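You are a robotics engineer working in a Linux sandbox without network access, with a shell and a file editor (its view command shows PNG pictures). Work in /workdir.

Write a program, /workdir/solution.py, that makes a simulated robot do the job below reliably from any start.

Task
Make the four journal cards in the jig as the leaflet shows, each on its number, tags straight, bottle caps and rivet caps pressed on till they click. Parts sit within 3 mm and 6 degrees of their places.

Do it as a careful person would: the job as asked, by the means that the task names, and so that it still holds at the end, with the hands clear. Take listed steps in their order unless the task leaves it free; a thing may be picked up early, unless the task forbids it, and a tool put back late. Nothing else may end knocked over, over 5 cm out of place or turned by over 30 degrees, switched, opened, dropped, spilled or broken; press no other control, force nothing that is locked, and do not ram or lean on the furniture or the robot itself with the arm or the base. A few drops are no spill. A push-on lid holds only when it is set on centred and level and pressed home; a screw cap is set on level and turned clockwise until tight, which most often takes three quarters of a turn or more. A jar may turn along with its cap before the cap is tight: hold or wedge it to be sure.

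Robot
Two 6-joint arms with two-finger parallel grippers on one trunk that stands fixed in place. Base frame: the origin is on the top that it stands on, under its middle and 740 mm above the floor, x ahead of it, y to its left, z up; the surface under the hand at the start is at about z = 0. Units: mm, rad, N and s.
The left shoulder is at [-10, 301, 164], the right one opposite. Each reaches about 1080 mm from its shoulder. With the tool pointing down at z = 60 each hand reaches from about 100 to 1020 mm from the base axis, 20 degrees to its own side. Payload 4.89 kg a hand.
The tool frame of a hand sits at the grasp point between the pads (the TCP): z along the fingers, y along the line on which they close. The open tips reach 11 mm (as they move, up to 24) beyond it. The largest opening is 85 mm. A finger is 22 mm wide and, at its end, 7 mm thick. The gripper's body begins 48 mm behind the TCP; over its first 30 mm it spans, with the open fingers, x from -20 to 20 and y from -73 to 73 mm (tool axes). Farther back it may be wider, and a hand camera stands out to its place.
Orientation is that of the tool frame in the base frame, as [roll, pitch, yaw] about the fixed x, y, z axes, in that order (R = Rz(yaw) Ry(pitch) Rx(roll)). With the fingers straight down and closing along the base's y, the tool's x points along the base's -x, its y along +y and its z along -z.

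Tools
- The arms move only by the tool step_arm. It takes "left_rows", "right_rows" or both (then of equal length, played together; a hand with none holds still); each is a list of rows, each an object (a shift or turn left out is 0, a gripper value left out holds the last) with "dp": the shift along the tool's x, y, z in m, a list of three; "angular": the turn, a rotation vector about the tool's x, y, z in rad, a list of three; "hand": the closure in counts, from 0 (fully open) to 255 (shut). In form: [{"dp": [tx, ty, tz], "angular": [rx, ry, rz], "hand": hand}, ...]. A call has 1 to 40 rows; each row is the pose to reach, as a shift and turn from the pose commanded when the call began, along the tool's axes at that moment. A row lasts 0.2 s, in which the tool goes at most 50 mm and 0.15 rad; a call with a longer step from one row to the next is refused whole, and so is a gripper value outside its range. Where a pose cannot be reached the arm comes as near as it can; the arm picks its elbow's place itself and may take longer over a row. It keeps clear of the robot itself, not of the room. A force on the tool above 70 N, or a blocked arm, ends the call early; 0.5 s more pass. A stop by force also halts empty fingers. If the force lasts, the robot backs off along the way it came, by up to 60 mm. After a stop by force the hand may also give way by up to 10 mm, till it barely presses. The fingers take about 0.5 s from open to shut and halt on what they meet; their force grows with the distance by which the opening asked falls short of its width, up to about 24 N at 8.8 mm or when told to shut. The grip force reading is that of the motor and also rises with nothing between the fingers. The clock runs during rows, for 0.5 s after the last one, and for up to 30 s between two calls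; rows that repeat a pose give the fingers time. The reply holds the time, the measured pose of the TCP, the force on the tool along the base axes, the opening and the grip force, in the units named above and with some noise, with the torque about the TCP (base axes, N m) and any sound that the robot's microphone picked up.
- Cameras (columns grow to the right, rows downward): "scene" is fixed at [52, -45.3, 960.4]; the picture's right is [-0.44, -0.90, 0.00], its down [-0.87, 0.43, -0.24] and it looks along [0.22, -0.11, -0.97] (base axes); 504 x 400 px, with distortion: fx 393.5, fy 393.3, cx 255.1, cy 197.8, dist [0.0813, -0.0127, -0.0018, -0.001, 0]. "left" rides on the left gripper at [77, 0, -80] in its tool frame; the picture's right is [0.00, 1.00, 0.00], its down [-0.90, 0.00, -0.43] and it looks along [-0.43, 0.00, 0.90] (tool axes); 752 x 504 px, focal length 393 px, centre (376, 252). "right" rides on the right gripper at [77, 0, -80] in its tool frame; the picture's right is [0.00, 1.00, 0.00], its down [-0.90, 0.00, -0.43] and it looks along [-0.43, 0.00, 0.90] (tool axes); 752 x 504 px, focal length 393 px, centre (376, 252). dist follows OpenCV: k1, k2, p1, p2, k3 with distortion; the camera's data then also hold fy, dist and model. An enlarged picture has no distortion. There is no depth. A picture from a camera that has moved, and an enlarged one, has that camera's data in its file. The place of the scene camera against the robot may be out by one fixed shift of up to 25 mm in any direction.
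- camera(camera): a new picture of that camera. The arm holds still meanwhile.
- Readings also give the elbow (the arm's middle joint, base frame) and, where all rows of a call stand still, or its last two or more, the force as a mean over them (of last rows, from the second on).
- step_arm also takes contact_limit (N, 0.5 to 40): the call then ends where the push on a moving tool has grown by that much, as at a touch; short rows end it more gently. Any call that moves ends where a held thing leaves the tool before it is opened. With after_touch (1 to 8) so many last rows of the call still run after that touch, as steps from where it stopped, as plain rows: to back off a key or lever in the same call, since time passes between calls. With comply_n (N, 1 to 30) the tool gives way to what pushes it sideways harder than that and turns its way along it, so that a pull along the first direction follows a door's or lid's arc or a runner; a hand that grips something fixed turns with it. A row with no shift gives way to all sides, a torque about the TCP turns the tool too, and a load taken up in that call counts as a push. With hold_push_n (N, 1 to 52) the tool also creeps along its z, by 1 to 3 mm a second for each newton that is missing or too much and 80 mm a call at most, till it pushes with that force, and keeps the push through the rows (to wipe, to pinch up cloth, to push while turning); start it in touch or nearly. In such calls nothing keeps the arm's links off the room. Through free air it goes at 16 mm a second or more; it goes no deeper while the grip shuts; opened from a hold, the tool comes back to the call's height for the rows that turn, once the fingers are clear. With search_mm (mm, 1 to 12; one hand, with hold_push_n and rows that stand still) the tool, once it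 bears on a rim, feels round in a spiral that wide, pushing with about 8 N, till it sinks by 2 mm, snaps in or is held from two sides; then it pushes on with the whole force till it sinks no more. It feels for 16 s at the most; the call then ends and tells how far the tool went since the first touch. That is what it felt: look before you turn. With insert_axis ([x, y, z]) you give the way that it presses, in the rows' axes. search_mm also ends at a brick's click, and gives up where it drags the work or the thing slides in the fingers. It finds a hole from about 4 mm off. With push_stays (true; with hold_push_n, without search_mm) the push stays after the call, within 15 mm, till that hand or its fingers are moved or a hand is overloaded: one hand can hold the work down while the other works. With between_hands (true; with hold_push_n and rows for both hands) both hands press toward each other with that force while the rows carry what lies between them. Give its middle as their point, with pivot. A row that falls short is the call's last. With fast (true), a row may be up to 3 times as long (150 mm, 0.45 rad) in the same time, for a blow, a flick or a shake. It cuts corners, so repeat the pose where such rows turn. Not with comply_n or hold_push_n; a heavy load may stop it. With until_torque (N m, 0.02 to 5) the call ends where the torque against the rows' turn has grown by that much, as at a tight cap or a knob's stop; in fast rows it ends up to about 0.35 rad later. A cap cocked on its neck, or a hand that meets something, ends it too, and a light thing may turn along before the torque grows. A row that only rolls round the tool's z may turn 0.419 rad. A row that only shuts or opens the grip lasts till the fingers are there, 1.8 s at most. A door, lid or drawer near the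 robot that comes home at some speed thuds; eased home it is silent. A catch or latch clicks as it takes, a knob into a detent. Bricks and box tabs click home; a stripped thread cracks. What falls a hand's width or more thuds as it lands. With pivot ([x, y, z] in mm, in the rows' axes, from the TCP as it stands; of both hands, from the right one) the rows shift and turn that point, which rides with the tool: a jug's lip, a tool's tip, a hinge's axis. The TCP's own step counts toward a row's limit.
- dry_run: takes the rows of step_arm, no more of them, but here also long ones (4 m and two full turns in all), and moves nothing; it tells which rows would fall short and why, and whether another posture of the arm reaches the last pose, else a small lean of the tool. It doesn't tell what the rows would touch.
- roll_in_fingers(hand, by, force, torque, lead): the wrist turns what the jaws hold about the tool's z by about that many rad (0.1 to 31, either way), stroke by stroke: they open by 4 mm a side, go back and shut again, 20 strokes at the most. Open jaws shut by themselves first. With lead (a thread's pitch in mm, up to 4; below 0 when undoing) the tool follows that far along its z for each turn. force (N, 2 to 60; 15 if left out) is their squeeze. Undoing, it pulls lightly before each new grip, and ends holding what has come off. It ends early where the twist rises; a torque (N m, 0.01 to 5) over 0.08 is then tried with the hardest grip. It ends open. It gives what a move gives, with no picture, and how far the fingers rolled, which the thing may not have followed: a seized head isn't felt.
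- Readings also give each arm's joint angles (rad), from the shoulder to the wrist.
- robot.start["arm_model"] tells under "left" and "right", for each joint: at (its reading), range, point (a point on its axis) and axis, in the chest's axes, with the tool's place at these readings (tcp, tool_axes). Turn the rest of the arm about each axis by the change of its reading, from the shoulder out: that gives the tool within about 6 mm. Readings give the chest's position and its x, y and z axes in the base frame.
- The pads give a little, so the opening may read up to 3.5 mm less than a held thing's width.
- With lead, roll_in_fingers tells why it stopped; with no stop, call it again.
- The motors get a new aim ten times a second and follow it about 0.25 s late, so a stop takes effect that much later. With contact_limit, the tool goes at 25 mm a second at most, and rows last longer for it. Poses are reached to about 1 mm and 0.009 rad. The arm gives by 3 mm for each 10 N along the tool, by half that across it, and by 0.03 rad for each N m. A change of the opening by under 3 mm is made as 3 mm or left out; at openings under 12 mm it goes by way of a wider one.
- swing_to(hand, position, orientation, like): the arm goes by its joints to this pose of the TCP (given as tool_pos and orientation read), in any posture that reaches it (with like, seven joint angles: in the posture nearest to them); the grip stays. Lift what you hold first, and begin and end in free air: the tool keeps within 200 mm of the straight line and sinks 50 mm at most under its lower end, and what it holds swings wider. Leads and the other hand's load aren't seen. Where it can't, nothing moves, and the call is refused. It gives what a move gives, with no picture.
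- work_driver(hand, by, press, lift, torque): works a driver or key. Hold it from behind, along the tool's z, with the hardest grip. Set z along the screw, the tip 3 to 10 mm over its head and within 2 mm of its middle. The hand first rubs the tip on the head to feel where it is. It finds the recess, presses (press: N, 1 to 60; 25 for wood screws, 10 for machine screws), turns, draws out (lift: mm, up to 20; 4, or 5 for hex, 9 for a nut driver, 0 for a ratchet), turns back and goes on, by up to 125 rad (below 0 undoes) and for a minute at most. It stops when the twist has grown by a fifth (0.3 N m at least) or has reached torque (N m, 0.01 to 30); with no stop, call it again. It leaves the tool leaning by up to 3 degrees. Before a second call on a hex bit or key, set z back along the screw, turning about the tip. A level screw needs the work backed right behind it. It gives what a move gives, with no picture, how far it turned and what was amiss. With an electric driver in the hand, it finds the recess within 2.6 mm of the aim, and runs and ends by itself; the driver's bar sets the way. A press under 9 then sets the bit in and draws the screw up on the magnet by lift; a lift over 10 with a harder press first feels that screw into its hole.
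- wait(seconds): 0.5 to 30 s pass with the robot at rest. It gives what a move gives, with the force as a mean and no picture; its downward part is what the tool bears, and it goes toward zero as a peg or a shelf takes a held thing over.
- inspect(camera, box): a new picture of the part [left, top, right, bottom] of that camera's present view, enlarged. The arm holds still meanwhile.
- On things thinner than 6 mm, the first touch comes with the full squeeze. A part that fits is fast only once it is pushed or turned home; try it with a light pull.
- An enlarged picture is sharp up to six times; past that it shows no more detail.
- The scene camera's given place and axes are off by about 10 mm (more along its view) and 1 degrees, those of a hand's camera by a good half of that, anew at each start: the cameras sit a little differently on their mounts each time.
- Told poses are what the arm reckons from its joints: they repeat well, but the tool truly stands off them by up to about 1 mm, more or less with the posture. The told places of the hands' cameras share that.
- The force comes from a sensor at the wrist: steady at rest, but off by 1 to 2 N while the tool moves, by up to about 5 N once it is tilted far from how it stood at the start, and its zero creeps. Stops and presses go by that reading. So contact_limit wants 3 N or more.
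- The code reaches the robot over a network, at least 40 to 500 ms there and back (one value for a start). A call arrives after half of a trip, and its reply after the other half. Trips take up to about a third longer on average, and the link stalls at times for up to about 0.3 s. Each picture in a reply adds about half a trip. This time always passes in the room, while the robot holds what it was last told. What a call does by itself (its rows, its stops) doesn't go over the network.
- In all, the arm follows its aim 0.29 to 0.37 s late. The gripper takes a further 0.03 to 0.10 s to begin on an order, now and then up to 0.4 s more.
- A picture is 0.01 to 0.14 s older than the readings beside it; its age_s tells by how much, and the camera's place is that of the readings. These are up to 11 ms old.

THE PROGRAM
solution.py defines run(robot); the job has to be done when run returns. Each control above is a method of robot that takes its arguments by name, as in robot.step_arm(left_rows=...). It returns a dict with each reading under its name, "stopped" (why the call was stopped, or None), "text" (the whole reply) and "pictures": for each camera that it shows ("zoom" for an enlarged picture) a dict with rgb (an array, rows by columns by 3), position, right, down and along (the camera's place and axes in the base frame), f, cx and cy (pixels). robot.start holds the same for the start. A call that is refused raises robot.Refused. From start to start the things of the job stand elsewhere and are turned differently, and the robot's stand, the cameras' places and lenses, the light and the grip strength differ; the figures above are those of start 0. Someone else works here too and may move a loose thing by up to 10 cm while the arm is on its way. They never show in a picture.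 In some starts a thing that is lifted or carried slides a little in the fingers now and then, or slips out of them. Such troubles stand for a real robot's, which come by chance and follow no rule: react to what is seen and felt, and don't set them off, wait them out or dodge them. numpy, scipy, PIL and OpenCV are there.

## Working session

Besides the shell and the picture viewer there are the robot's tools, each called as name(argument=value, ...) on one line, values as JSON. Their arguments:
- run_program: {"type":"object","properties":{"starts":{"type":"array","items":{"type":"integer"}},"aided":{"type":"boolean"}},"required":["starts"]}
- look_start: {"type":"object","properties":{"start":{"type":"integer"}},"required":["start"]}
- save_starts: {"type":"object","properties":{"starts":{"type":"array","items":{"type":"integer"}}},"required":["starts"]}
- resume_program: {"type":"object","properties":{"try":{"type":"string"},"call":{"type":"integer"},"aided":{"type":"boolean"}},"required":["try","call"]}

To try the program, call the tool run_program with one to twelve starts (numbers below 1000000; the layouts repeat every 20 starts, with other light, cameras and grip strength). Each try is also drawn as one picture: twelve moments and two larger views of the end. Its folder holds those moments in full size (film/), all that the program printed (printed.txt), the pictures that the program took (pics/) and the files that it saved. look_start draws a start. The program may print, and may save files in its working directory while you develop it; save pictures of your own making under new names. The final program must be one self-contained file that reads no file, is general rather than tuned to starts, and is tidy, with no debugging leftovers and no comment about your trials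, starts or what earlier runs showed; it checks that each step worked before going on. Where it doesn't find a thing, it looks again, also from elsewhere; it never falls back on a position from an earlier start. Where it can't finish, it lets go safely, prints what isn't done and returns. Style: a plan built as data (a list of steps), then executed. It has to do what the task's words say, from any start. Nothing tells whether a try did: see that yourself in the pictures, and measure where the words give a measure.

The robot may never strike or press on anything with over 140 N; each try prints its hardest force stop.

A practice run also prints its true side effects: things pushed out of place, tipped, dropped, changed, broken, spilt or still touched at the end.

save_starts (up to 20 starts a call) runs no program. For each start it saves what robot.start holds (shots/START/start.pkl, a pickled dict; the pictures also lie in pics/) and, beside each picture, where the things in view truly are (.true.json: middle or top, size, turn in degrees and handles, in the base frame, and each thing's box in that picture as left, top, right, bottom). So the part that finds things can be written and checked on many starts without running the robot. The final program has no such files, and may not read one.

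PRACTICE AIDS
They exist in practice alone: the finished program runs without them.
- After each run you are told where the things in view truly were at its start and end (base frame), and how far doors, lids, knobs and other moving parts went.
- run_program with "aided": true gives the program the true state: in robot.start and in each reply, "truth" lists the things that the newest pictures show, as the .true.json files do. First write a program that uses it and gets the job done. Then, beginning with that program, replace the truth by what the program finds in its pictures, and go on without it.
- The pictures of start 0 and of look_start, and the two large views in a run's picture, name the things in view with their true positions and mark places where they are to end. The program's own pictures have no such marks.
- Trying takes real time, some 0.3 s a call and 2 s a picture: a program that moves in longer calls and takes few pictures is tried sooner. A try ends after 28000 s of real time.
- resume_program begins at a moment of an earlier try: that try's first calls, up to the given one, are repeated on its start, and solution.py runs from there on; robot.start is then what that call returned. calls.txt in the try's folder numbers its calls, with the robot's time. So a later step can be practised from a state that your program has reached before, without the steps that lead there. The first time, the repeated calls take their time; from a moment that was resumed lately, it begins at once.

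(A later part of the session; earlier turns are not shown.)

run_program(starts=[12,13,14,15,16,17,18,19])

```text
start 12: the program ran to its end; ended at 160 s after 290 calls; force stops 0; side effects: none; picture: runs/020_start12/film.png
truly, at the start (base frame, mm): number eight card middle [371.0, 137.0, 23.0], turned -90.0 degrees; yellow daisy middle [296.0, -358.0, 19.0], turned -87.0 degrees; wish tag middle [439.0, 126.0, 19.0], turned -90.0 degrees; number five card middle [285.0, 137.0, 23.0], turned -90.0 degrees; white daisy middle [432.0, -351.0, 19.0], turned -87.0 degrees; wish tag middle [439.0, 36.0, 19.0], turned -90.0 degrees; number three card middle [371.0, 25.0, 23.0], turned -90.0 degrees; orange daisy middle [228.0, -361.0, 19.0], turned -87.0 degrees; wish tag middle [489.0, 126.0, 19.0], turned -90.0 degrees; number nine card middle [285.0, 25.0, 23.0], turned -90.0 degrees; pink daisy middle [364.0, -354.0, 19.0], turned -87.0 degrees; wish tag middle [489.0, 36.0, 19.0], turned -90.0 degrees; navy bottle cap middle [231.0, -427.0, 19.0], turned -87.0 degrees; navy bottle cap middle [299.0, -424.0, 19.0], turned -87.0 degrees; brass rivet cap middle [593.0, -434.0, 5.0], turned 72.0 degrees; navy bottle cap middle [367.0, -420.0, 19.0], turned -87.0 degrees
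truly, at the end (base frame, mm): number eight card middle [371.0, 137.0, 23.0], turned -90.0 degrees; yellow daisy middle [296.0, -358.0, 19.0], turned -87.0 degrees; wish tag middle [439.0, 126.0, 19.0], turned -90.0 degrees; number five card middle [285.0, 137.0, 23.0], turned -90.0 degrees; white daisy middle [432.0, -351.0, 19.0], turned -87.0 degrees; wish tag middle [439.0, 36.0, 19.0], turned -90.0 degrees; number three card middle [371.0, 25.0, 23.0], turned -90.0 degrees; orange daisy middle [228.0, -361.0, 19.0], turned -87.0 degrees; wish tag middle [489.0, 126.0, 19.0], turned -90.0 degrees; number nine card middle [285.0, 25.0, 23.0], turned -90.0 degrees; pink daisy middle [364.0, -354.0, 19.0], turned -87.0 degrees; wish tag middle [489.0, 36.0, 19.0], turned -90.0 degrees; navy bottle cap middle [231.0, -427.0, 19.0], turned -87.0 degrees; brass rivet cap middle [173.0, -199.0, 5.0], turned -7.0 degrees; navy bottle cap middle [299.0, -424.0, 19.0], turned -87.0 degrees; brass rivet cap middle [593.0, -434.0, 5.0], turned 72.0 degrees
troubles 0 real 121

start 13: the program ran to its end; ended at 205 s after 285 calls; force stops 0; side effects: none; picture: runs/020_start13/film.png
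truly, at the start (base frame, mm): number eight card middle [343.0, -154.0, 23.0], turned -96.0 degrees; yellow daisy middle [276.0, -631.0, 19.0], turned -89.0 degrees; wish tag middle [410.0, -172.0, 19.0], turned -96.0 degrees; number five card middle [257.0, -145.0, 23.0], turned -96.0 degrees; white daisy middle [412.0, -627.0, 19.0], turned -89.0 degrees; wish tag middle [400.0, -261.0, 19.0], turned -96.0 degrees; number three card middle [332.0, -265.0, 23.0], turned -96.0 degrees; orange daisy middle [209.0, -632.0, 19.0], turned -89.0 degrees; wish tag middle [459.0, -177.0, 19.0], turned -96.0 degrees; number nine card middle [246.0, -256.0, 23.0], turned -96.0 degrees; pink daisy middle [344.0, -629.0, 19.0], turned -89.0 degrees; wish tag middle [450.0, -266.0, 19.0], turned -96.0 degrees; navy bottle cap middle [210.0, -698.0, 19.0], turned -89.0 degrees; brass rivet cap middle [411.0, -801.0, 5.0], turned -41.0 degrees; navy bottle cap middle [278.0, -697.0, 19.0], turned -89.0 degrees; brass rivet cap middle [318.0, -747.0, 14.0], turned 31.0 degrees
truly, at the end (base frame, mm): number eight card middle [343.0, -154.0, 23.0], turned -96.0 degrees; yellow daisy middle [276.0, -631.0, 19.0], turned -89.0 degrees; wish tag middle [410.0, -172.0, 19.0], turned -96.0 degrees; number five card middle [257.0, -145.0, 23.0], turned -96.0 degrees; white daisy middle [412.0, -627.0, 19.0], turned -89.0 degrees; wish tag middle [400.0, -261.0, 19.0], turned -96.0 degrees; number three card middle [332.0, -265.0, 23.0], turned -96.0 degrees; orange daisy middle [209.0, -632.0, 19.0], turned -89.0 degrees; wish tag middle [459.0, -177.0, 19.0], turned -96.0 degrees; number nine card middle [246.0, -256.0, 23.0], turned -96.0 degrees; pink daisy middle [344.0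, -629.0, 19.0], turned -89.0 degrees; wish tag middle [450.0, -266.0, 19.0], turned -96.0 degrees; navy bottle cap middle [210.0, -698.0, 19.0], turned -89.0 degrees; brass rivet cap middle [411.0, -801.0, 5.0], turned -41.0 degrees; navy bottle cap middle [278.0, -697.0, 19.0], turned -89.0 degrees; brass rivet cap middle [318.0, -747.0, 14.0], turned 31.0 degrees
troubles 0 real 132

start 14: the program ran to its end; ended at 207 s after 280 calls; force stops 0; side effects: none; picture: runs/020_start14/film.png
truly, at the start (base frame, mm): number eight card middle [322.0, -150.0, 23.0], turned -92.0 degrees; yellow daisy middle [316.0, -637.0, 19.0], turned -90.0 degrees; wish tag middle [389.0, -163.0, 19.0], turned -92.0 degrees; number five card middle [236.0, -148.0, 23.0], turned -92.0 degrees; white daisy middle [452.0, -637.0, 19.0], turned -90.0 degrees; wish tag middle [387.0, -253.0, 19.0], turned -92.0 degrees; number three card middle [318.0, -262.0, 23.0], turned -92.0 degrees; orange daisy middle [248.0, -637.0, 19.0], turned -90.0 degrees; wish tag middle [439.0, -165.0, 19.0], turned -92.0 degrees; number nine card middle [232.0, -260.0, 23.0], turned -92.0 degrees; pink daisy middle [384.0, -637.0, 19.0], turned -90.0 degrees; wish tag middle [437.0, -255.0, 19.0], turned -92.0 degrees; navy bottle cap middle [248.0, -703.0, 19.0], turned -90.0 degrees; brass rivet cap middle [631.0, -759.0, 5.0], turned -12.0 degrees; navy bottle cap middle [316.0, -703.0, 19.0], turned -90.0 degrees; brass rivet cap middle [97.0, -611.0, 5.0], turned 71.0 degrees
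truly, at the end (base frame, mm): number eight card middle [322.0, -150.0, 23.0], turned -92.0 degrees; yellow daisy middle [316.0, -637.0, 19.0], turned -90.0 degrees; wish tag middle [389.0, -163.0, 19.0], turned -92.0 degrees; number five card middle [236.0, -148.0, 23.0], turned -92.0 degrees; white daisy middle [452.0, -637.0, 19.0], turned -90.0 degrees; wish tag middle [387.0, -253.0, 19.0], turned -92.0 degrees; number three card middle [318.0, -262.0, 23.0], turned -92.0 degrees; orange daisy middle [248.0, -637.0, 19.0], turned -90.0 degrees; wish tag middle [439.0, -165.0, 19.0], turned -92.0 degrees; number nine card middle [232.0, -260.0, 23.0], turned -92.0 degrees; pink daisy middle [384.0, -637.0, 19.0], turned -90.0 degrees; wish tag middle [437.0, -255.0, 19.0], turned -92.0 degrees; navy bottle cap middle [248.0, -703.0, 19.0], turned -90.0 degrees; brass rivet cap middle [631.0, -759.0, 5.0], turned -12.0 degrees; navy bottle cap middle [316.0, -703.0, 19.0], turned -90.0 degrees; brass rivet cap middle [97.0, -611.0, 5.0], turned 71.0 degrees
troubles 0 real 134

start 15: the program ran to its end; ended at 122 s after 284 calls; force stops 0; side effects: none; picture: runs/020_start15/film.png
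truly, at the start (base frame, mm): number eight card middle [350.0, 156.0, 23.0], turned -91.0 degrees; yellow daisy middle [301.0, -323.0, 19.0], turned -92.0 degrees; wish tag middle [418.0, 144.0, 19.0], turned -91.0 degrees; number five card middle [264.0, 157.0, 23.0], turned -91.0 degrees; white daisy middle [437.0, -329.0, 19.0], turned -92.0 degrees; wish tag middle [416.0, 54.0, 19.0], turned -91.0 degrees; number three card middle [348.0, 44.0, 23.0], turned -91.0 degrees; orange daisy middle [233.0, -321.0, 19.0], turned -92.0 degrees; wish tag middle [468.0, 143.0, 19.0], turned -91.0 degrees; number nine card middle [262.0, 45.0, 23.0], turned -91.0 degrees; pink daisy middle [369.0, -326.0, 19.0], turned -92.0 degrees; wish tag middle [466.0, 53.0, 19.0], turned -91.0 degrees; navy bottle cap middle [231.0, -387.0, 19.0], turned -92.0 degrees; brass rivet cap middle [612.0, -435.0, 5.0], turned 159.0 degrees; navy bottle cap middle [299.0, -389.0, 19.0], turned -92.0 degrees; brass rivet cap middle [226.0, -210.0, 5.0], turned 42.0 degrees
truly, at the end (base frame, mm): number eight card middle [350.0, 156.0, 23.0], turned -91.0 degrees; yellow daisy middle [301.0, -323.0, 19.0], turned -92.0 degrees; wish tag middle [418.0, 144.0, 19.0], turned -91.0 degrees; number five card middle [264.0, 157.0, 23.0], turned -91.0 degrees; white daisy middle [437.0, -329.0, 19.0], turned -92.0 degrees; wish tag middle [416.0, 54.0, 19.0], turned -91.0 degrees; number three card middle [348.0, 44.0, 23.0], turned -91.0 degrees; orange daisy middle [233.0, -321.0, 19.0], turned -92.0 degrees; wish tag middle [468.0, 143.0, 19.0], turned -91.0 degrees; number nine card middle [262.0, 45.0, 23.0], turned -91.0 degrees; pink daisy middle [369.0, -326.0, 19.0], turned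 -92.0 degrees; wish tag middle [466.0, 53.0, 19.0], turned -91.0 degrees; navy bottle cap middle [231.0, -387.0, 19.0], turned -92.0 degrees; brass rivet cap middle [612.0, -435.0, 5.0], turned 159.0 degrees; navy bottle cap middle [299.0, -389.0, 19.0], turned -92.0 degrees; brass rivet cap middle [226.0, -210.0, 5.0], turned 42.0 degrees
troubles 0 real 114

start 16: the program ran to its end; ended at 223 s after 292 calls; force stops 0; side effects: none; picture: runs/020_start16/film.png
truly, at the start (base frame, mm): number eight card middle [355.0, 161.0, 23.0], turned -93.0 degrees; yellow daisy middle [280.0, -354.0, 19.0], turned -81.0 degrees; wish tag middle [422.0, 146.0, 19.0], turned -93.0 degrees; number five card middle [269.0, 165.0, 23.0], turned -93.0 degrees; white daisy middle [415.0, -333.0, 19.0], turned -81.0 degrees; wish tag middle [417.0, 56.0, 19.0], turned -93.0 degrees; number three card middle [349.0, 49.0, 23.0], turned -93.0 degrees; orange daisy middle [213.0, -364.0, 19.0], turned -81.0 degrees; wish tag middle [472.0, 144.0, 19.0], turned -93.0 degrees; number nine card middle [263.0, 54.0, 23.0], turned -93.0 degrees; pink daisy middle [347.0, -343.0, 19.0], turned -81.0 degrees; wish tag middle [467.0, 54.0, 19.0], turned -93.0 degrees; navy bottle cap middle [223.0, -429.0, 19.0], turned -81.0 degrees; brass rivet cap middle [169.0, -149.0, 5.0], turned -61.0 degrees; navy bottle cap middle [290.0, -419.0, 19.0], turned -81.0 degrees; brass rivet cap middle [492.0, -325.0, 5.0], turned 111.0 degrees
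truly, at the end (base frame, mm): number eight card middle [355.0, 161.0, 23.0], turned -93.0 degrees; yellow daisy middle [280.0, -354.0, 19.0], turned -81.0 degrees; wish tag middle [422.0, 146.0, 19.0], turned -93.0 degrees; number five card middle [269.0, 165.0, 23.0], turned -93.0 degrees; white daisy middle [415.0, -333.0, 19.0], turned -81.0 degrees; wish tag middle [417.0, 56.0, 19.0], turned -93.0 degrees; number three card middle [349.0, 49.0, 23.0], turned -93.0 degrees; orange daisy middle [213.0, -364.0, 19.0], turned -81.0 degrees; wish tag middle [472.0, 144.0, 19.0], turned -93.0 degrees; number nine card middle [263.0, 54.0, 23.0], turned -93.0 degrees; pink daisy middle [347.0, -343.0, 19.0], turned -81.0 degrees; wish tag middle [467.0, 54.0, 19.0], turned -93.0 degrees; navy bottle cap middle [223.0, -429.0, 19.0], turned -81.0 degrees; brass rivet cap middle [169.0, -149.0, 5.0], turned -61.0 degrees; navy bottle cap middle [290.0, -419.0, 19.0], turned -81.0 degrees; brass rivet cap middle [492.0, -325.0, 5.0], turned 111.0 degrees
troubles 0 real 142

start 17: the program ran to its end; ended at 139 s after 293 calls; force stops 0; side effects: none; picture: runs/020_start17/film.png
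truly, at the start (base frame, mm): number eight card middle [342.0, 156.0, 23.0], turned -91.0 degrees; yellow daisy middle [316.0, -337.0, 19.0], turned -90.0 degrees; wish tag middle [409.0, 144.0, 19.0], turned -91.0 degrees; number five card middle [256.0, 157.0, 23.0], turned -91.0 degrees; white daisy middle [452.0, -337.0, 19.0], turned -90.0 degrees; wish tag middle [408.0, 54.0, 19.0], turned -91.0 degrees; number three card middle [340.0, 44.0, 23.0], turned -91.0 degrees; orange daisy middle [248.0, -337.0, 19.0], turned -90.0 degrees; wish tag middle [459.0, 143.0, 19.0], turned -91.0 degrees; number nine card middle [254.0, 45.0, 23.0], turned -91.0 degrees; pink daisy middle [384.0, -337.0, 19.0], turned -90.0 degrees; wish tag middle [458.0, 53.0, 19.0], turned -91.0 degrees; navy bottle cap middle [248.0, -403.0, 19.0], turned -90.0 degrees; brass rivet cap middle [463.0, -218.0, 5.0], turned 99.0 degrees; navy bottle cap middle [316.0, -403.0, 19.0], turned -90.0 degrees; brass rivet cap middle [191.0, -171.0, 5.0], turned -12.0 degrees
truly, at the end (base frame, mm): number eight card middle [342.0, 156.0, 23.0], turned -91.0 degrees; yellow daisy middle [316.0, -337.0, 19.0], turned -90.0 degrees; wish tag middle [409.0, 144.0, 19.0], turned -91.0 degrees; number five card middle [256.0, 157.0, 23.0], turned -91.0 degrees; white daisy middle [452.0, -337.0, 19.0], turned -90.0 degrees; wish tag middle [408.0, 54.0, 19.0], turned -91.0 degrees; number three card middle [340.0, 44.0, 23.0], turned -91.0 degrees; orange daisy middle [248.0, -337.0, 19.0], turned -90.0 degrees; wish tag middle [459.0, 143.0, 19.0], turned -91.0 degrees; number nine card middle [254.0, 45.0, 23.0], turned -91.0 degrees; pink daisy middle [384.0, -337.0, 19.0], turned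 -90.0 degrees; wish tag middle [458.0, 53.0, 19.0], turned -91.0 degrees; navy bottle cap middle [248.0, -403.0, 19.0], turned -90.0 degrees; brass rivet cap middle [463.0, -218.0, 5.0], turned 99.0 degrees; navy bottle cap middle [316.0, -403.0, 19.0], turned -90.0 degrees; brass rivet cap middle [191.0, -171.0, 5.0], turned -12.0 degrees
troubles 0 real 122

start 18: the program ran to its end; ended at 216 s after 295 calls; force stops 0; side effects: none; picture: runs/020_start18/film.png
truly, at the start (base frame, mm): number eight card middle [368.0, 151.0, 23.0], turned -92.0 degrees; yellow daisy middle [316.0, -337.0, 19.0], turned -90.0 degrees; wish tag middle [436.0, 137.0, 19.0], turned -92.0 degrees; number five card middle [282.0, 153.0, 23.0], turned -92.0 degrees; white daisy middle [452.0, -337.0, 19.0], turned -90.0 degrees; wish tag middle [433.0, 47.0, 19.0], turned -92.0 degrees; number three card middle [364.0, 39.0, 23.0], turned -92.0 degrees; orange daisy middle [248.0, -337.0, 19.0], turned -90.0 degrees; wish tag middle [486.0, 136.0, 19.0], turned -92.0 degrees; number nine card middle [278.0, 41.0, 23.0], turned -92.0 degrees; pink daisy middle [384.0, -337.0, 19.0], turned -90.0 degrees; wish tag middle [483.0, 46.0, 19.0], turned -92.0 degrees; navy bottle cap middle [248.0, -403.0, 19.0], turned -90.0 degrees; brass rivet cap middle [285.0, -454.0, 14.0], turned 28.0 degrees; navy bottle cap middle [316.0, -403.0, 19.0], turned -90.0 degrees; brass rivet cap middle [454.0, -507.0, 5.0], turned 173.0 degrees
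truly, at the end (base frame, mm): number eight card middle [368.0, 151.0, 23.0], turned -92.0 degrees; yellow daisy middle [316.0, -337.0, 19.0], turned -90.0 degrees; wish tag middle [436.0, 137.0, 19.0], turned -92.0 degrees; number five card middle [282.0, 153.0, 23.0], turned -92.0 degrees; white daisy middle [452.0, -337.0, 19.0], turned -90.0 degrees; wish tag middle [433.0, 47.0, 19.0], turned -92.0 degrees; number three card middle [364.0, 39.0, 23.0], turned -92.0 degrees; orange daisy middle [248.0, -337.0, 19.0], turned -90.0 degrees; wish tag middle [486.0, 136.0, 19.0], turned -92.0 degrees; number nine card middle [278.0, 41.0, 23.0], turned -92.0 degrees; pink daisy middle [384.0, -337.0, 19.0], turned -90.0 degrees; wish tag middle [483.0, 46.0, 19.0], turned -92.0 degrees; navy bottle cap middle [248.0, -403.0, 19.0], turned -90.0 degrees; brass rivet cap middle [285.0, -454.0, 14.0], turned 28.0 degrees; navy bottle cap middle [316.0, -403.0, 19.0], turned -90.0 degrees; brass rivet cap middle [454.0, -507.0, 5.0], turned 173.0 degrees
troubles 0 real 145

start 19: the program ran to its end; ended at 145 s after 283 calls; force stops 0; side effects: none; picture: runs/020_start19/film.png
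truly, at the start (base frame, mm): number eight card middle [338.0, 146.0, 23.0], turned -93.0 degrees; yellow daisy middle [322.0, -346.0, 19.0], turned -91.0 degrees; wish tag middle [406.0, 132.0, 19.0], turned -93.0 degrees; number five card middle [252.0, 150.0, 23.0], turned -93.0 degrees; white daisy middle [458.0, -348.0, 19.0], turned -91.0 degrees; wish tag middle [402.0, 42.0, 19.0], turned -93.0 degrees; number three card middle [333.0, 35.0, 23.0], turned -93.0 degrees; orange daisy middle [254.0, -345.0, 19.0], turned -91.0 degrees; wish tag middle [456.0, 130.0, 19.0], turned -93.0 degrees; number nine card middle [247.0, 38.0, 23.0], turned -93.0 degrees; pink daisy middle [390.0, -347.0, 19.0], turned -91.0 degrees; wish tag middle [452.0, 40.0, 19.0], turned -93.0 degrees; navy bottle cap middle [253.0, -411.0, 19.0], turned -91.0 degrees; brass rivet cap middle [147.0, -124.0, 5.0], turned -132.0 degrees; navy bottle cap middle [321.0, -412.0, 19.0], turned -91.0 degrees; brass rivet cap middle [478.0, -476.0, 14.0], turned -137.0 degrees
truly, at the end (base frame, mm): number eight card middle [338.0, 146.0, 23.0], turned -93.0 degrees; yellow daisy middle [322.0, -346.0, 19.0], turned -91.0 degrees; wish tag middle [406.0, 132.0, 19.0], turned -93.0 degrees; number five card middle [252.0, 150.0, 23.0], turned -93.0 degrees; white daisy middle [458.0, -348.0, 19.0], turned -91.0 degrees; wish tag middle [402.0, 42.0, 19.0], turned -93.0 degrees; number three card middle [333.0, 35.0, 23.0], turned -93.0 degrees; orange daisy middle [254.0, -345.0, 19.0], turned -91.0 degrees; wish tag middle [456.0, 130.0, 19.0], turned -93.0 degrees; number nine card middle [247.0, 38.0, 23.0], turned -93.0 degrees; pink daisy middle [390.0, -347.0, 19.0], turned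 -91.0 degrees; wish tag middle [452.0, 40.0, 19.0], turned -93.0 degrees; navy bottle cap middle [253.0, -411.0, 19.0], turned -91.0 degrees; brass rivet cap middle [147.0, -124.0, 5.0], turned -132.0 degrees; navy bottle cap middle [321.0, -412.0, 19.0], turned -91.0 degrees; brass rivet cap middle [478.0, -476.0, 14.0], turned -137.0 degrees
troubles 0 real 116
```

```bash
cd /workdir && ls && cat build.sh && wc -l src/* dev/* && cat src/a_head.py src/b_kit.py src/c_kin.py src/d_room.py
```

```text
build.sh
dev
pics
runs
shots
solution.py
src
start0
tmp
#!/bin/bash
cd /workdir; if [ "$1" = final ]; then cat src/*.py > solution.py; else cat src/*.py dev/dbg.py > solution.py; fi; python -c "import solution" && wc -l solution.py
    92 src/a_head.py
   110 src/b_kit.py
   108 src/c_kin.py
    49 src/d_room.py
   298 src/e_shot.py
   227 src/f_hand.py
    64 src/g_hold.py
   255 src/h_cell.py
   269 src/i_work.py
    51 dev/base.py
    74 dev/cal1.py
    80 dev/dbg.py
    28 dev/dbg_survey.py
    23 dev/e1.py
    22 dev/e2.py
    38 dev/e3.py
    23 dev/e4.py
    56 dev/e5.py
    25 dev/e6.py
    19 dev/e7.py
    13 dev/e8.py
    16 dev/e9.py
    19 dev/kin.py
    31 dev/meas.py
    11 dev/mont.py
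    43 dev/off.py
    20 dev/stats.py
    11 dev/t1.py
     8 dev/t2.py
    15 dev/t_cal.py
    28 dev/t_dry.py
    12 dev/t_kin.py
    16 dev/t_parts.py
    15 dev/t_room.py
  2169 total
"""Assemble four journal cards in their jig with a two-armed robot.

Lengths are in mm, angles in rad, forces in N; places are in the base frame.
"""
import itertools
from contextlib import suppress
from dataclasses import dataclass, field, replace

import cv2
import numpy as np
from scipy import ndimage, optimize
from scipy.sparse.csgraph import dijkstra
from scipy.spatial.distance import cdist
from scipy.spatial.transform import Rotation

UP = np.array([0.0, 0.0, 1.0])
DEG = np.pi / 180


class Trouble(Exception):
    """A step did not go as planned."""


class Dropped(Trouble):
    """A carried part has left the fingers."""


class Missing(Trouble):
    """A part is nowhere to be seen."""


# ---------------------------------------------------------------- geometry

def rot(vector):
    return Rotation.from_rotvec(vector).as_matrix()


def rotvec(matrix):
    return Rotation.from_matrix(matrix).as_rotvec()


def turn(yaw):
    c, s = np.cos(yaw), np.sin(yaw)
    return np.array([[c, -s, 0.0], [s, c, 0.0], [0.0, 0.0, 1.0]])


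def wrap(angle, period=2 * np.pi):
    return (angle + period / 2) % period - period / 2


def at_height(point, z):
    return np.array([point[0], point[1], z], float)


def pointing(yaw, lean=0.0):
    """Tool axes for fingers down, the camera behind the heading yaw, leaning ahead."""
    return turn(yaw) @ rot([0, -lean, 0]) @ np.diag([-1.0, 1.0, -1.0])


@dataclass
class Pose:
    p: np.ndarray
    R: np.ndarray = field(default_factory=lambda: np.eye(3))

    @staticmethod
    def flat(x, y, z, yaw=0.0):
        return Pose(np.array([x, y, z], float), turn(yaw))

    @property
    def yaw(self):
        return np.arctan2(self.R[1, 0], self.R[0, 0])

    def __matmul__(self, other):
        if isinstance(other, Pose):
            return Pose(self.p + self.R @ other.p, self.R @ other.R)
        return np.asarray(other, float) @ self.R.T + self.p

    def inverse(self):
        return Pose(-self.R.T @ self.p, self.R.T)

    def shifted(self, by):
        return Pose(self.p + by, self.R)

    def toward(self, other, share):
        return Pose(self.p + share * (other.p - self.p),
                    self.R @ rot(share * rotvec(self.R.T @ other.R)))

    def apart(self, other):
        """Distance and angle to another pose."""
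        return np.linalg.norm(other.p - self.p), np.linalg.norm(rotvec(self.R.T @ other.R))




# ---------------------------------------------------------------- the kit

def ring(radius, z, x=0.0, count=48):
    """Edge points (place, outward normal) round a level circle."""
    angles = np.arange(count) * 2 * np.pi / count
    out = np.stack([np.cos(angles), np.sin(angles), 0 * angles], axis=1)
    return np.hstack([radius * out + [x, 0, z], out])


def loop(corners, z, step):
    """Edge points along a level polygon whose corners run anticlockwise."""
    points = []
    corners = np.array(corners, float)
    for one, two in zip(corners, np.roll(corners, -1, axis=0)):
        length = np.linalg.norm(two - one)
        count = max(1, round(length / step))
        along = (two - one) / length
        points += [[*(one + (k + 0.5) / count * (two - one)), z, along[1], -along[0], 0] for k in range(count)]
    return np.array(points)


def petals(z):
    """Edge points round a daisy's twelve petals."""
    t = np.linspace(-80, 80, 11) * DEG
    place = np.stack([14.2 + 4.8 * np.cos(t), 3.33 * np.sin(t), z + 0 * t], axis=1)
    out = np.stack([np.cos(t) / 4.8, np.sin(t) / 3.33, 0 * t], axis=1)
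    out /= np.linalg.norm(out, axis=1, keepdims=True)
    return np.vstack([np.hstack([place @ turn(a).T, out @ turn(a).T]) for a in np.arange(12) * 30 * DEG])


@dataclass(eq=False)
class Kind:
    """The shape of a sort of thing; its frame sits in the middle of its foot."""
    name: str
    size: tuple
    marks: np.ndarray       # edges on its top
    rims: np.ndarray        # stacked outlines, of which the outermost one shows
    period: float           # the turn after which its edges look the same; 0 if round
    round: bool = False

    @property
    def radius(self):
        return self.size[0] / 2 if self.round else np.hypot(*self.size[:2]) / 2

    @property
    def height(self):
        return self.size[2]


def slab(name, size, step=2.0, corners=None, marks=(), period=np.pi):
    x, y, z = size[0] / 2, size[1] / 2, size[2]
    corners = corners or [(x, y), (-x, y), (-x, -y), (x, -y)]
    top = loop(corners, z, step)
    return Kind(name, size, np.vstack([top, *marks]), np.array([top, loop(corners, 0, step)]), period)


def lathed(name, size, profile, marks):
    return Kind(name, size, marks, np.array([ring(r, z) for r, z in profile]), 0, True)


TAG_HOLE = -12.0
PLATE = slab('jig', (236, 180, 12), 4)
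POCKET = slab('pocket', (70, 40, 8))
REST = slab('card rest', (208, 270, 9), 4)
BOARD = slab('daisy board', (164, 272, 9), 4)
CARD = slab('card', (88, 56, 3))
TAG = slab('tag', (38, 18, 3), 1, [(19, 9), (-15, 9), (-19, 5), (-19, -5), (-15, -9), (19, -9)],
           [ring(5, 3, TAG_HOLE, 24), ring(3, 3, TAG_HOLE, 16)], 2 * np.pi)
DAISY = Kind('daisy', (38, 38, 3), np.vstack([petals(3), ring(3, 3, count=16)]),
             np.array([petals(3), petals(0)]), 30 * DEG, True)
CAP = lathed('bottle cap', (29, 29, 8), [(14.6, 0), (14.5, 2.5), (13.6, 5.8), (12.7, 7.3), (10.5, 7.9)],
             ring(7.1, 8.4))
RIVET = lathed('rivet cap', (13, 13, 10), [(6.5, 0), (6.5, 6.5), (6, 8), (5, 9.2), (3, 10)], np.empty((0, 6)))

POCKET_PLACES = [(-55, 46), (55, 46), (-55, -46), (55, -46)]
POCKETS = Kind('pockets', (180, 132, 8), np.vstack([POCKET.marks + [x, y, 0, 0, 0, 0] for x, y in POCKET_PLACES]),
               np.hstack([POCKET.rims + [x, y, 0, 0, 0, 0] for x, y in POCKET_PLACES]), np.pi)
DAISY_POST, TAG_POST = (-20.0, 0.0), (11.0, -15.0)
POST_SIZE = (5, 5, 8)
GUIDE_HEIGHT = 13.0
LEAFLET_WIDTH, LEAFLET_LENGTH, LEAFLET_SLOPE = 420.0, 297.0, 57 * DEG

POCKET_DIGIT, CARD_DIGIT = ((0, 0), (7.25, 11.35)), ((27, 11.7), (5.45, 8.7))
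DIGITS = {
    3: '+#####+. #+..###. #....##+ ....+##+ ....###. ..####.. '
       '...+###. .....### .....### #....### #...+##+ ######+.',
    5: '+######. +######. +#...... ++...... +#...... +######. '
       '.....### .....### .....### #....### #...+##+ ######+.',
    8: '.+####+. +##..##+ ###..### ###..### +##..##+ .+####+. '
       '+##..##. ###..### ##+..+## ##+..### ###..### .#####+.',
    9: '.+####.. +##..##. ###..### ###..### ###..### ###..### '
       '.####### .....### .....### ++...##+ ++..+##. +####+..'}
DAISY_COLOURS = {'white': (1.0, 1.0, 1.0), 'yellow': (1.0, 0.85, 0.15),
                 'orange': (1.0, 0.47, 0.12), 'pink': (1.0, 0.48, 0.65)}


@dataclass(eq=False)
class Thing:
    kind: Kind
    pose: Pose
    label: object = None    # a card's or pocket's number, a daisy's colour

    def __str__(self):
        return self.kind.name if self.label is None else f'{self.kind.name} {self.label}'

    @property
    def top(self):
        return self.pose @ [0, 0, self.kind.height]
# ---------------------------------------------------------------- the arm's shape

UPPER_ARM, FOREARM, WRIST_REACH, TOOL_LENGTH = 425.0, 392.0, 100.0, 242.0
SHOULDER_SIDE, FOREARM_SIDE, WRIST_SIDE = 138.0, 7.0, 134.0
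FOLDED = 2.8
OPEN = 85.0
PAD_WIDTH, PAD_THICKNESS = 22.0, 7.0
CAMERA_MOUNT = Pose(np.array([77.0, 0.0, -80.0]),
                    rot([0, -25.5 * DEG, 0]) @ turn(np.pi / 2))


def tip_reach(gap):
    """How far the fingertips stand beyond the TCP at an opening."""
    return np.sqrt(57.15 ** 2 - (gap / 2 - 5.5) ** 2) - 32.85


def hand_balls(gap):
    """Balls (x, y, z, radius) in the tool frame over the hand's body, and over its fingers."""
    tip, half = tip_reach(gap), gap / 2
    body = [(0, 0, z, 43) for z in (-135, -115)]
    body += [(80, y, z, 22) for y in (-8, 8) for z in (-95, -108)]
    body += [(-41, y, z, 16) for y in (-9, 9) for z in (-88, -110)]
    fingers = []
    for side in (-1, 1):
        body += [(0, side * 20, -72, 26), (0, side * (50 + gap / 10), tip - 88, 20),
                 (0, side * (half + 20), tip - 53, 18)]
        for x in (-1, 0, 1):
            fingers += [(7.5 * x, side * (half + 3.5), tip - 3.5, 3.5)]
            fingers += [(11 * x, side * (half + out), tip, 0) for out in (0, PAD_THICKNESS)]
            fingers += [(5 * x, side * (half + 6), tip - back, 6.5) for back in (12, 22, 32)]
    return np.array(body, float), np.array(fingers, float)


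class Linkage:
    """Kinematics of one arm; the left one is the mirror image of the right one."""

    def __init__(self, model, chest):
        self.base = np.array(chest, float) + model['point'][0]
        self.mirror = np.array([1.0, model['axis'][0][2], 1.0]).round()
        self.limits = np.delete(np.array(model['range'], float), 2, axis=0)

    def joints(self, pose):
        """Joint angles for a tool pose; NaN if it is out of reach."""
        x, z = pose.R[:, 0] * self.mirror, pose.R[:, 2] * self.mirror
        wrist = (pose.p - self.base) * self.mirror - TOOL_LENGTH * z
        radius = np.hypot(wrist[0], wrist[1])
        if radius < WRIST_SIDE + 5:
            return np.full(6, np.nan)
        pan = np.arctan2(wrist[1], wrist[0]) - np.arcsin(WRIST_SIDE / radius)
        c, s = np.cos(pan), np.sin(pan)
        frame = np.array([[c, s, 0], [-s, c, 0], [0, 0, 1]])
        x, z, wrist = frame @ x, frame @ z, frame @ wrist
        slope = np.arctan2(-z[0], -z[2])
        a = np.array([np.cos(slope), 0, -np.sin(slope)])
        out, up = wrist[0] - WRIST_REACH * a[0], wrist[2] - WRIST_REACH * a[2]
        bend = (out ** 2 + up ** 2 - UPPER_ARM ** 2 - FOREARM ** 2) / (2 * UPPER_ARM * FOREARM)
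        if abs(bend) > 1:
            return np.full(6, np.nan)
        elbow = np.arccos(bend)
        lift = np.arctan2(out, up) - np.arctan2(FOREARM * np.sin(elbow), UPPER_ARM + FOREARM * bend)
        b = np.array([z[1] * a[2], z[2] * a[0] - z[0] * a[2], -z[1] * a[0]])
        return np.array([pan, lift, elbow, lift + elbow - slope, np.arccos(z[1]),
                         np.arctan2(-x @ b, -x @ a)])

    def slack(self, q):
        """Least distance of the joints from their limits and from a stretched or folded elbow."""
        q = np.atleast_2d(q)
        ends = np.minimum(q - self.limits[:, 0], self.limits[:, 1] - q).min(axis=1)
        return np.min([ends, (q[:, 2] - 0.2) / 2, FOLDED - q[:, 2]], axis=0)

    def frames(self, q):
        """Shoulder axis, elbow, wrist joints, wrist axis, TCP and tool axes for rows of angles."""
        q = np.atleast_2d(q)[:, :, None]
        zero = 0 * q[:, 0]
        u = np.hstack([np.cos(q[:, 0]), np.sin(q[:, 0]), zero])
        v = np.hstack([-np.sin(q[:, 0]), np.cos(q[:, 0]), zero])
        bent, slope = q[:, 1] + q[:, 2], q[:, 1] + q[:, 2] - q[:, 3]
        elbow = UPPER_ARM * (np.sin(q[:, 1]) * u + np.cos(q[:, 1]) * UP) + FOREARM_SIDE * v
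        first = elbow + FOREARM * (np.sin(bent) * u + np.cos(bent) * UP)
        a = np.cos(slope) * u - np.sin(slope) * UP
        second = first + (WRIST_SIDE - FOREARM_SIDE) * v
        z = np.cos(q[:, 4]) * v + np.sin(q[:, 4]) * np.cross(v, a)
        x = -np.cos(q[:, 5]) * a - np.sin(q[:, 5]) * np.cross(z, a)
        tcp = second + WRIST_REACH * a + TOOL_LENGTH * z
        v, a, x, z = (w * self.mirror for w in (v, a, x, z))
        elbow, first, second, tcp = (w * self.mirror + self.base for w in (elbow, first, second, tcp))
        return v, elbow, first, second, a, tcp, np.stack([x, np.cross(z, x), z], axis=-1)

    def poses(self, q):
        return [Pose(p, R) for p, R in zip(*self.frames(q)[-2:])]

    def balls(self, q, gap):
        """Centres (a row for each posture) and radii of balls over the parts of the arm."""
        v, elbow, first, second, a, tcp, axes = self.frames(q)
        z, base = axes[:, :, 2], self.base + 0 * v
        shoulder, knee = base + SHOULDER_SIDE * v, elbow + (SHOULDER_SIDE - FOREARM_SIDE) * v

        def rods(*spans):
            centres = [one + t * (two - one) for one, two, _, n in spans for t in np.linspace(0, 1, n)]
            return np.stack(centres, axis=1), np.array([r for _, _, r, n in spans for _ in range(n)])

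        body, fingers = ((tcp[:, None] + np.einsum('nij,mj->nmi', axes, b[:, :3]), b[:, 3]) for b in hand_balls(gap))
        root = shoulder + 0.25 * (knee - shoulder)
        return {'column': rods((base - 150 * UP, base - 50 * UP, 70, 3), (base, shoulder, 64, 3), (shoulder, root, 58, 3)),
                'arm': rods((root, knee, 58, 7), (knee, elbow + 8 * v, 60, 3), (elbow, first, 42, 8)),
                'wrist': rods((first - 18 * v, second, 46, 4), (second - 15 * a, second + WRIST_REACH * a, 46, 3),
                              (tcp - (TOOL_LENGTH + 15) * z, tcp - 160 * z, 46, 3)),
                'body': body, 'fingers': fingers}


# ---------------------------------------------------------------- obstacles

@dataclass
class Solid:
    """A box or upright cylinder; its pose sits in the middle of its foot."""
    pose: Pose
    size: tuple
    round: bool = False


def block(low, high):
    low, high = np.array(low, float), np.array(high, float)
    return Solid(Pose(at_height((low + high) / 2, low[2])), high - low)


def solids_of(thing):
    """The solids that a thing is made of."""
    pose, kind = thing.pose, thing.kind
    solids = [Solid(pose, kind.size, kind.round)]
    if kind is CARD:
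        solids += [Solid(pose @ Pose.flat(*post, CARD.height), POST_SIZE, True) for post in (DAISY_POST, TAG_POST)]
    if kind is POCKET:
        for sx, sy in itertools.product((-1, 1), repeat=2):
            solids += [Solid(pose @ Pose.flat(sx * 40.4, sy * 30.3, 0), (15.8, 3.6, GUIDE_HEIGHT)),
                       Solid(pose @ Pose.flat(sx * 46.4, sy * 24.3, 0), (3.8, 15.6, GUIDE_HEIGHT))]
    return solids


class Obstacles:
    """Distances to a set of solids and balls."""

    def __init__(self, solids, balls):
        self.half = np.array([s.size for s in solids], float) / 2
        self.axes = np.array([s.pose.R for s in solids])
        middles = np.array([s.pose @ [0, 0, s.size[2] / 2] for s in solids])
        self.origin = np.einsum('sj,sjk->sk', middles, self.axes)
        self.bend = self.half[:, 0] * [s.round for s in solids]
        self.balls = balls

    def distance(self, points):
        local = points @ self.axes.transpose(1, 0, 2).reshape(3, -1)
        beyond = np.abs(local.reshape(len(points), -1, 3) - self.origin) - self.half
        x, y, z = beyond[..., 0] + self.bend, beyond[..., 1] + self.bend, beyond[..., 2]
        flat = np.hypot(np.maximum(x, 0), np.maximum(y, 0)) + np.minimum(np.maximum(x, y), 0) - self.bend
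        solid = np.hypot(np.maximum(flat, 0), np.maximum(z, 0)) + np.minimum(np.maximum(flat, z), 0)
        centres, radii = self.balls
        return np.minimum(solid.min(axis=1), (cdist(points, centres) - radii).min(axis=1))
```

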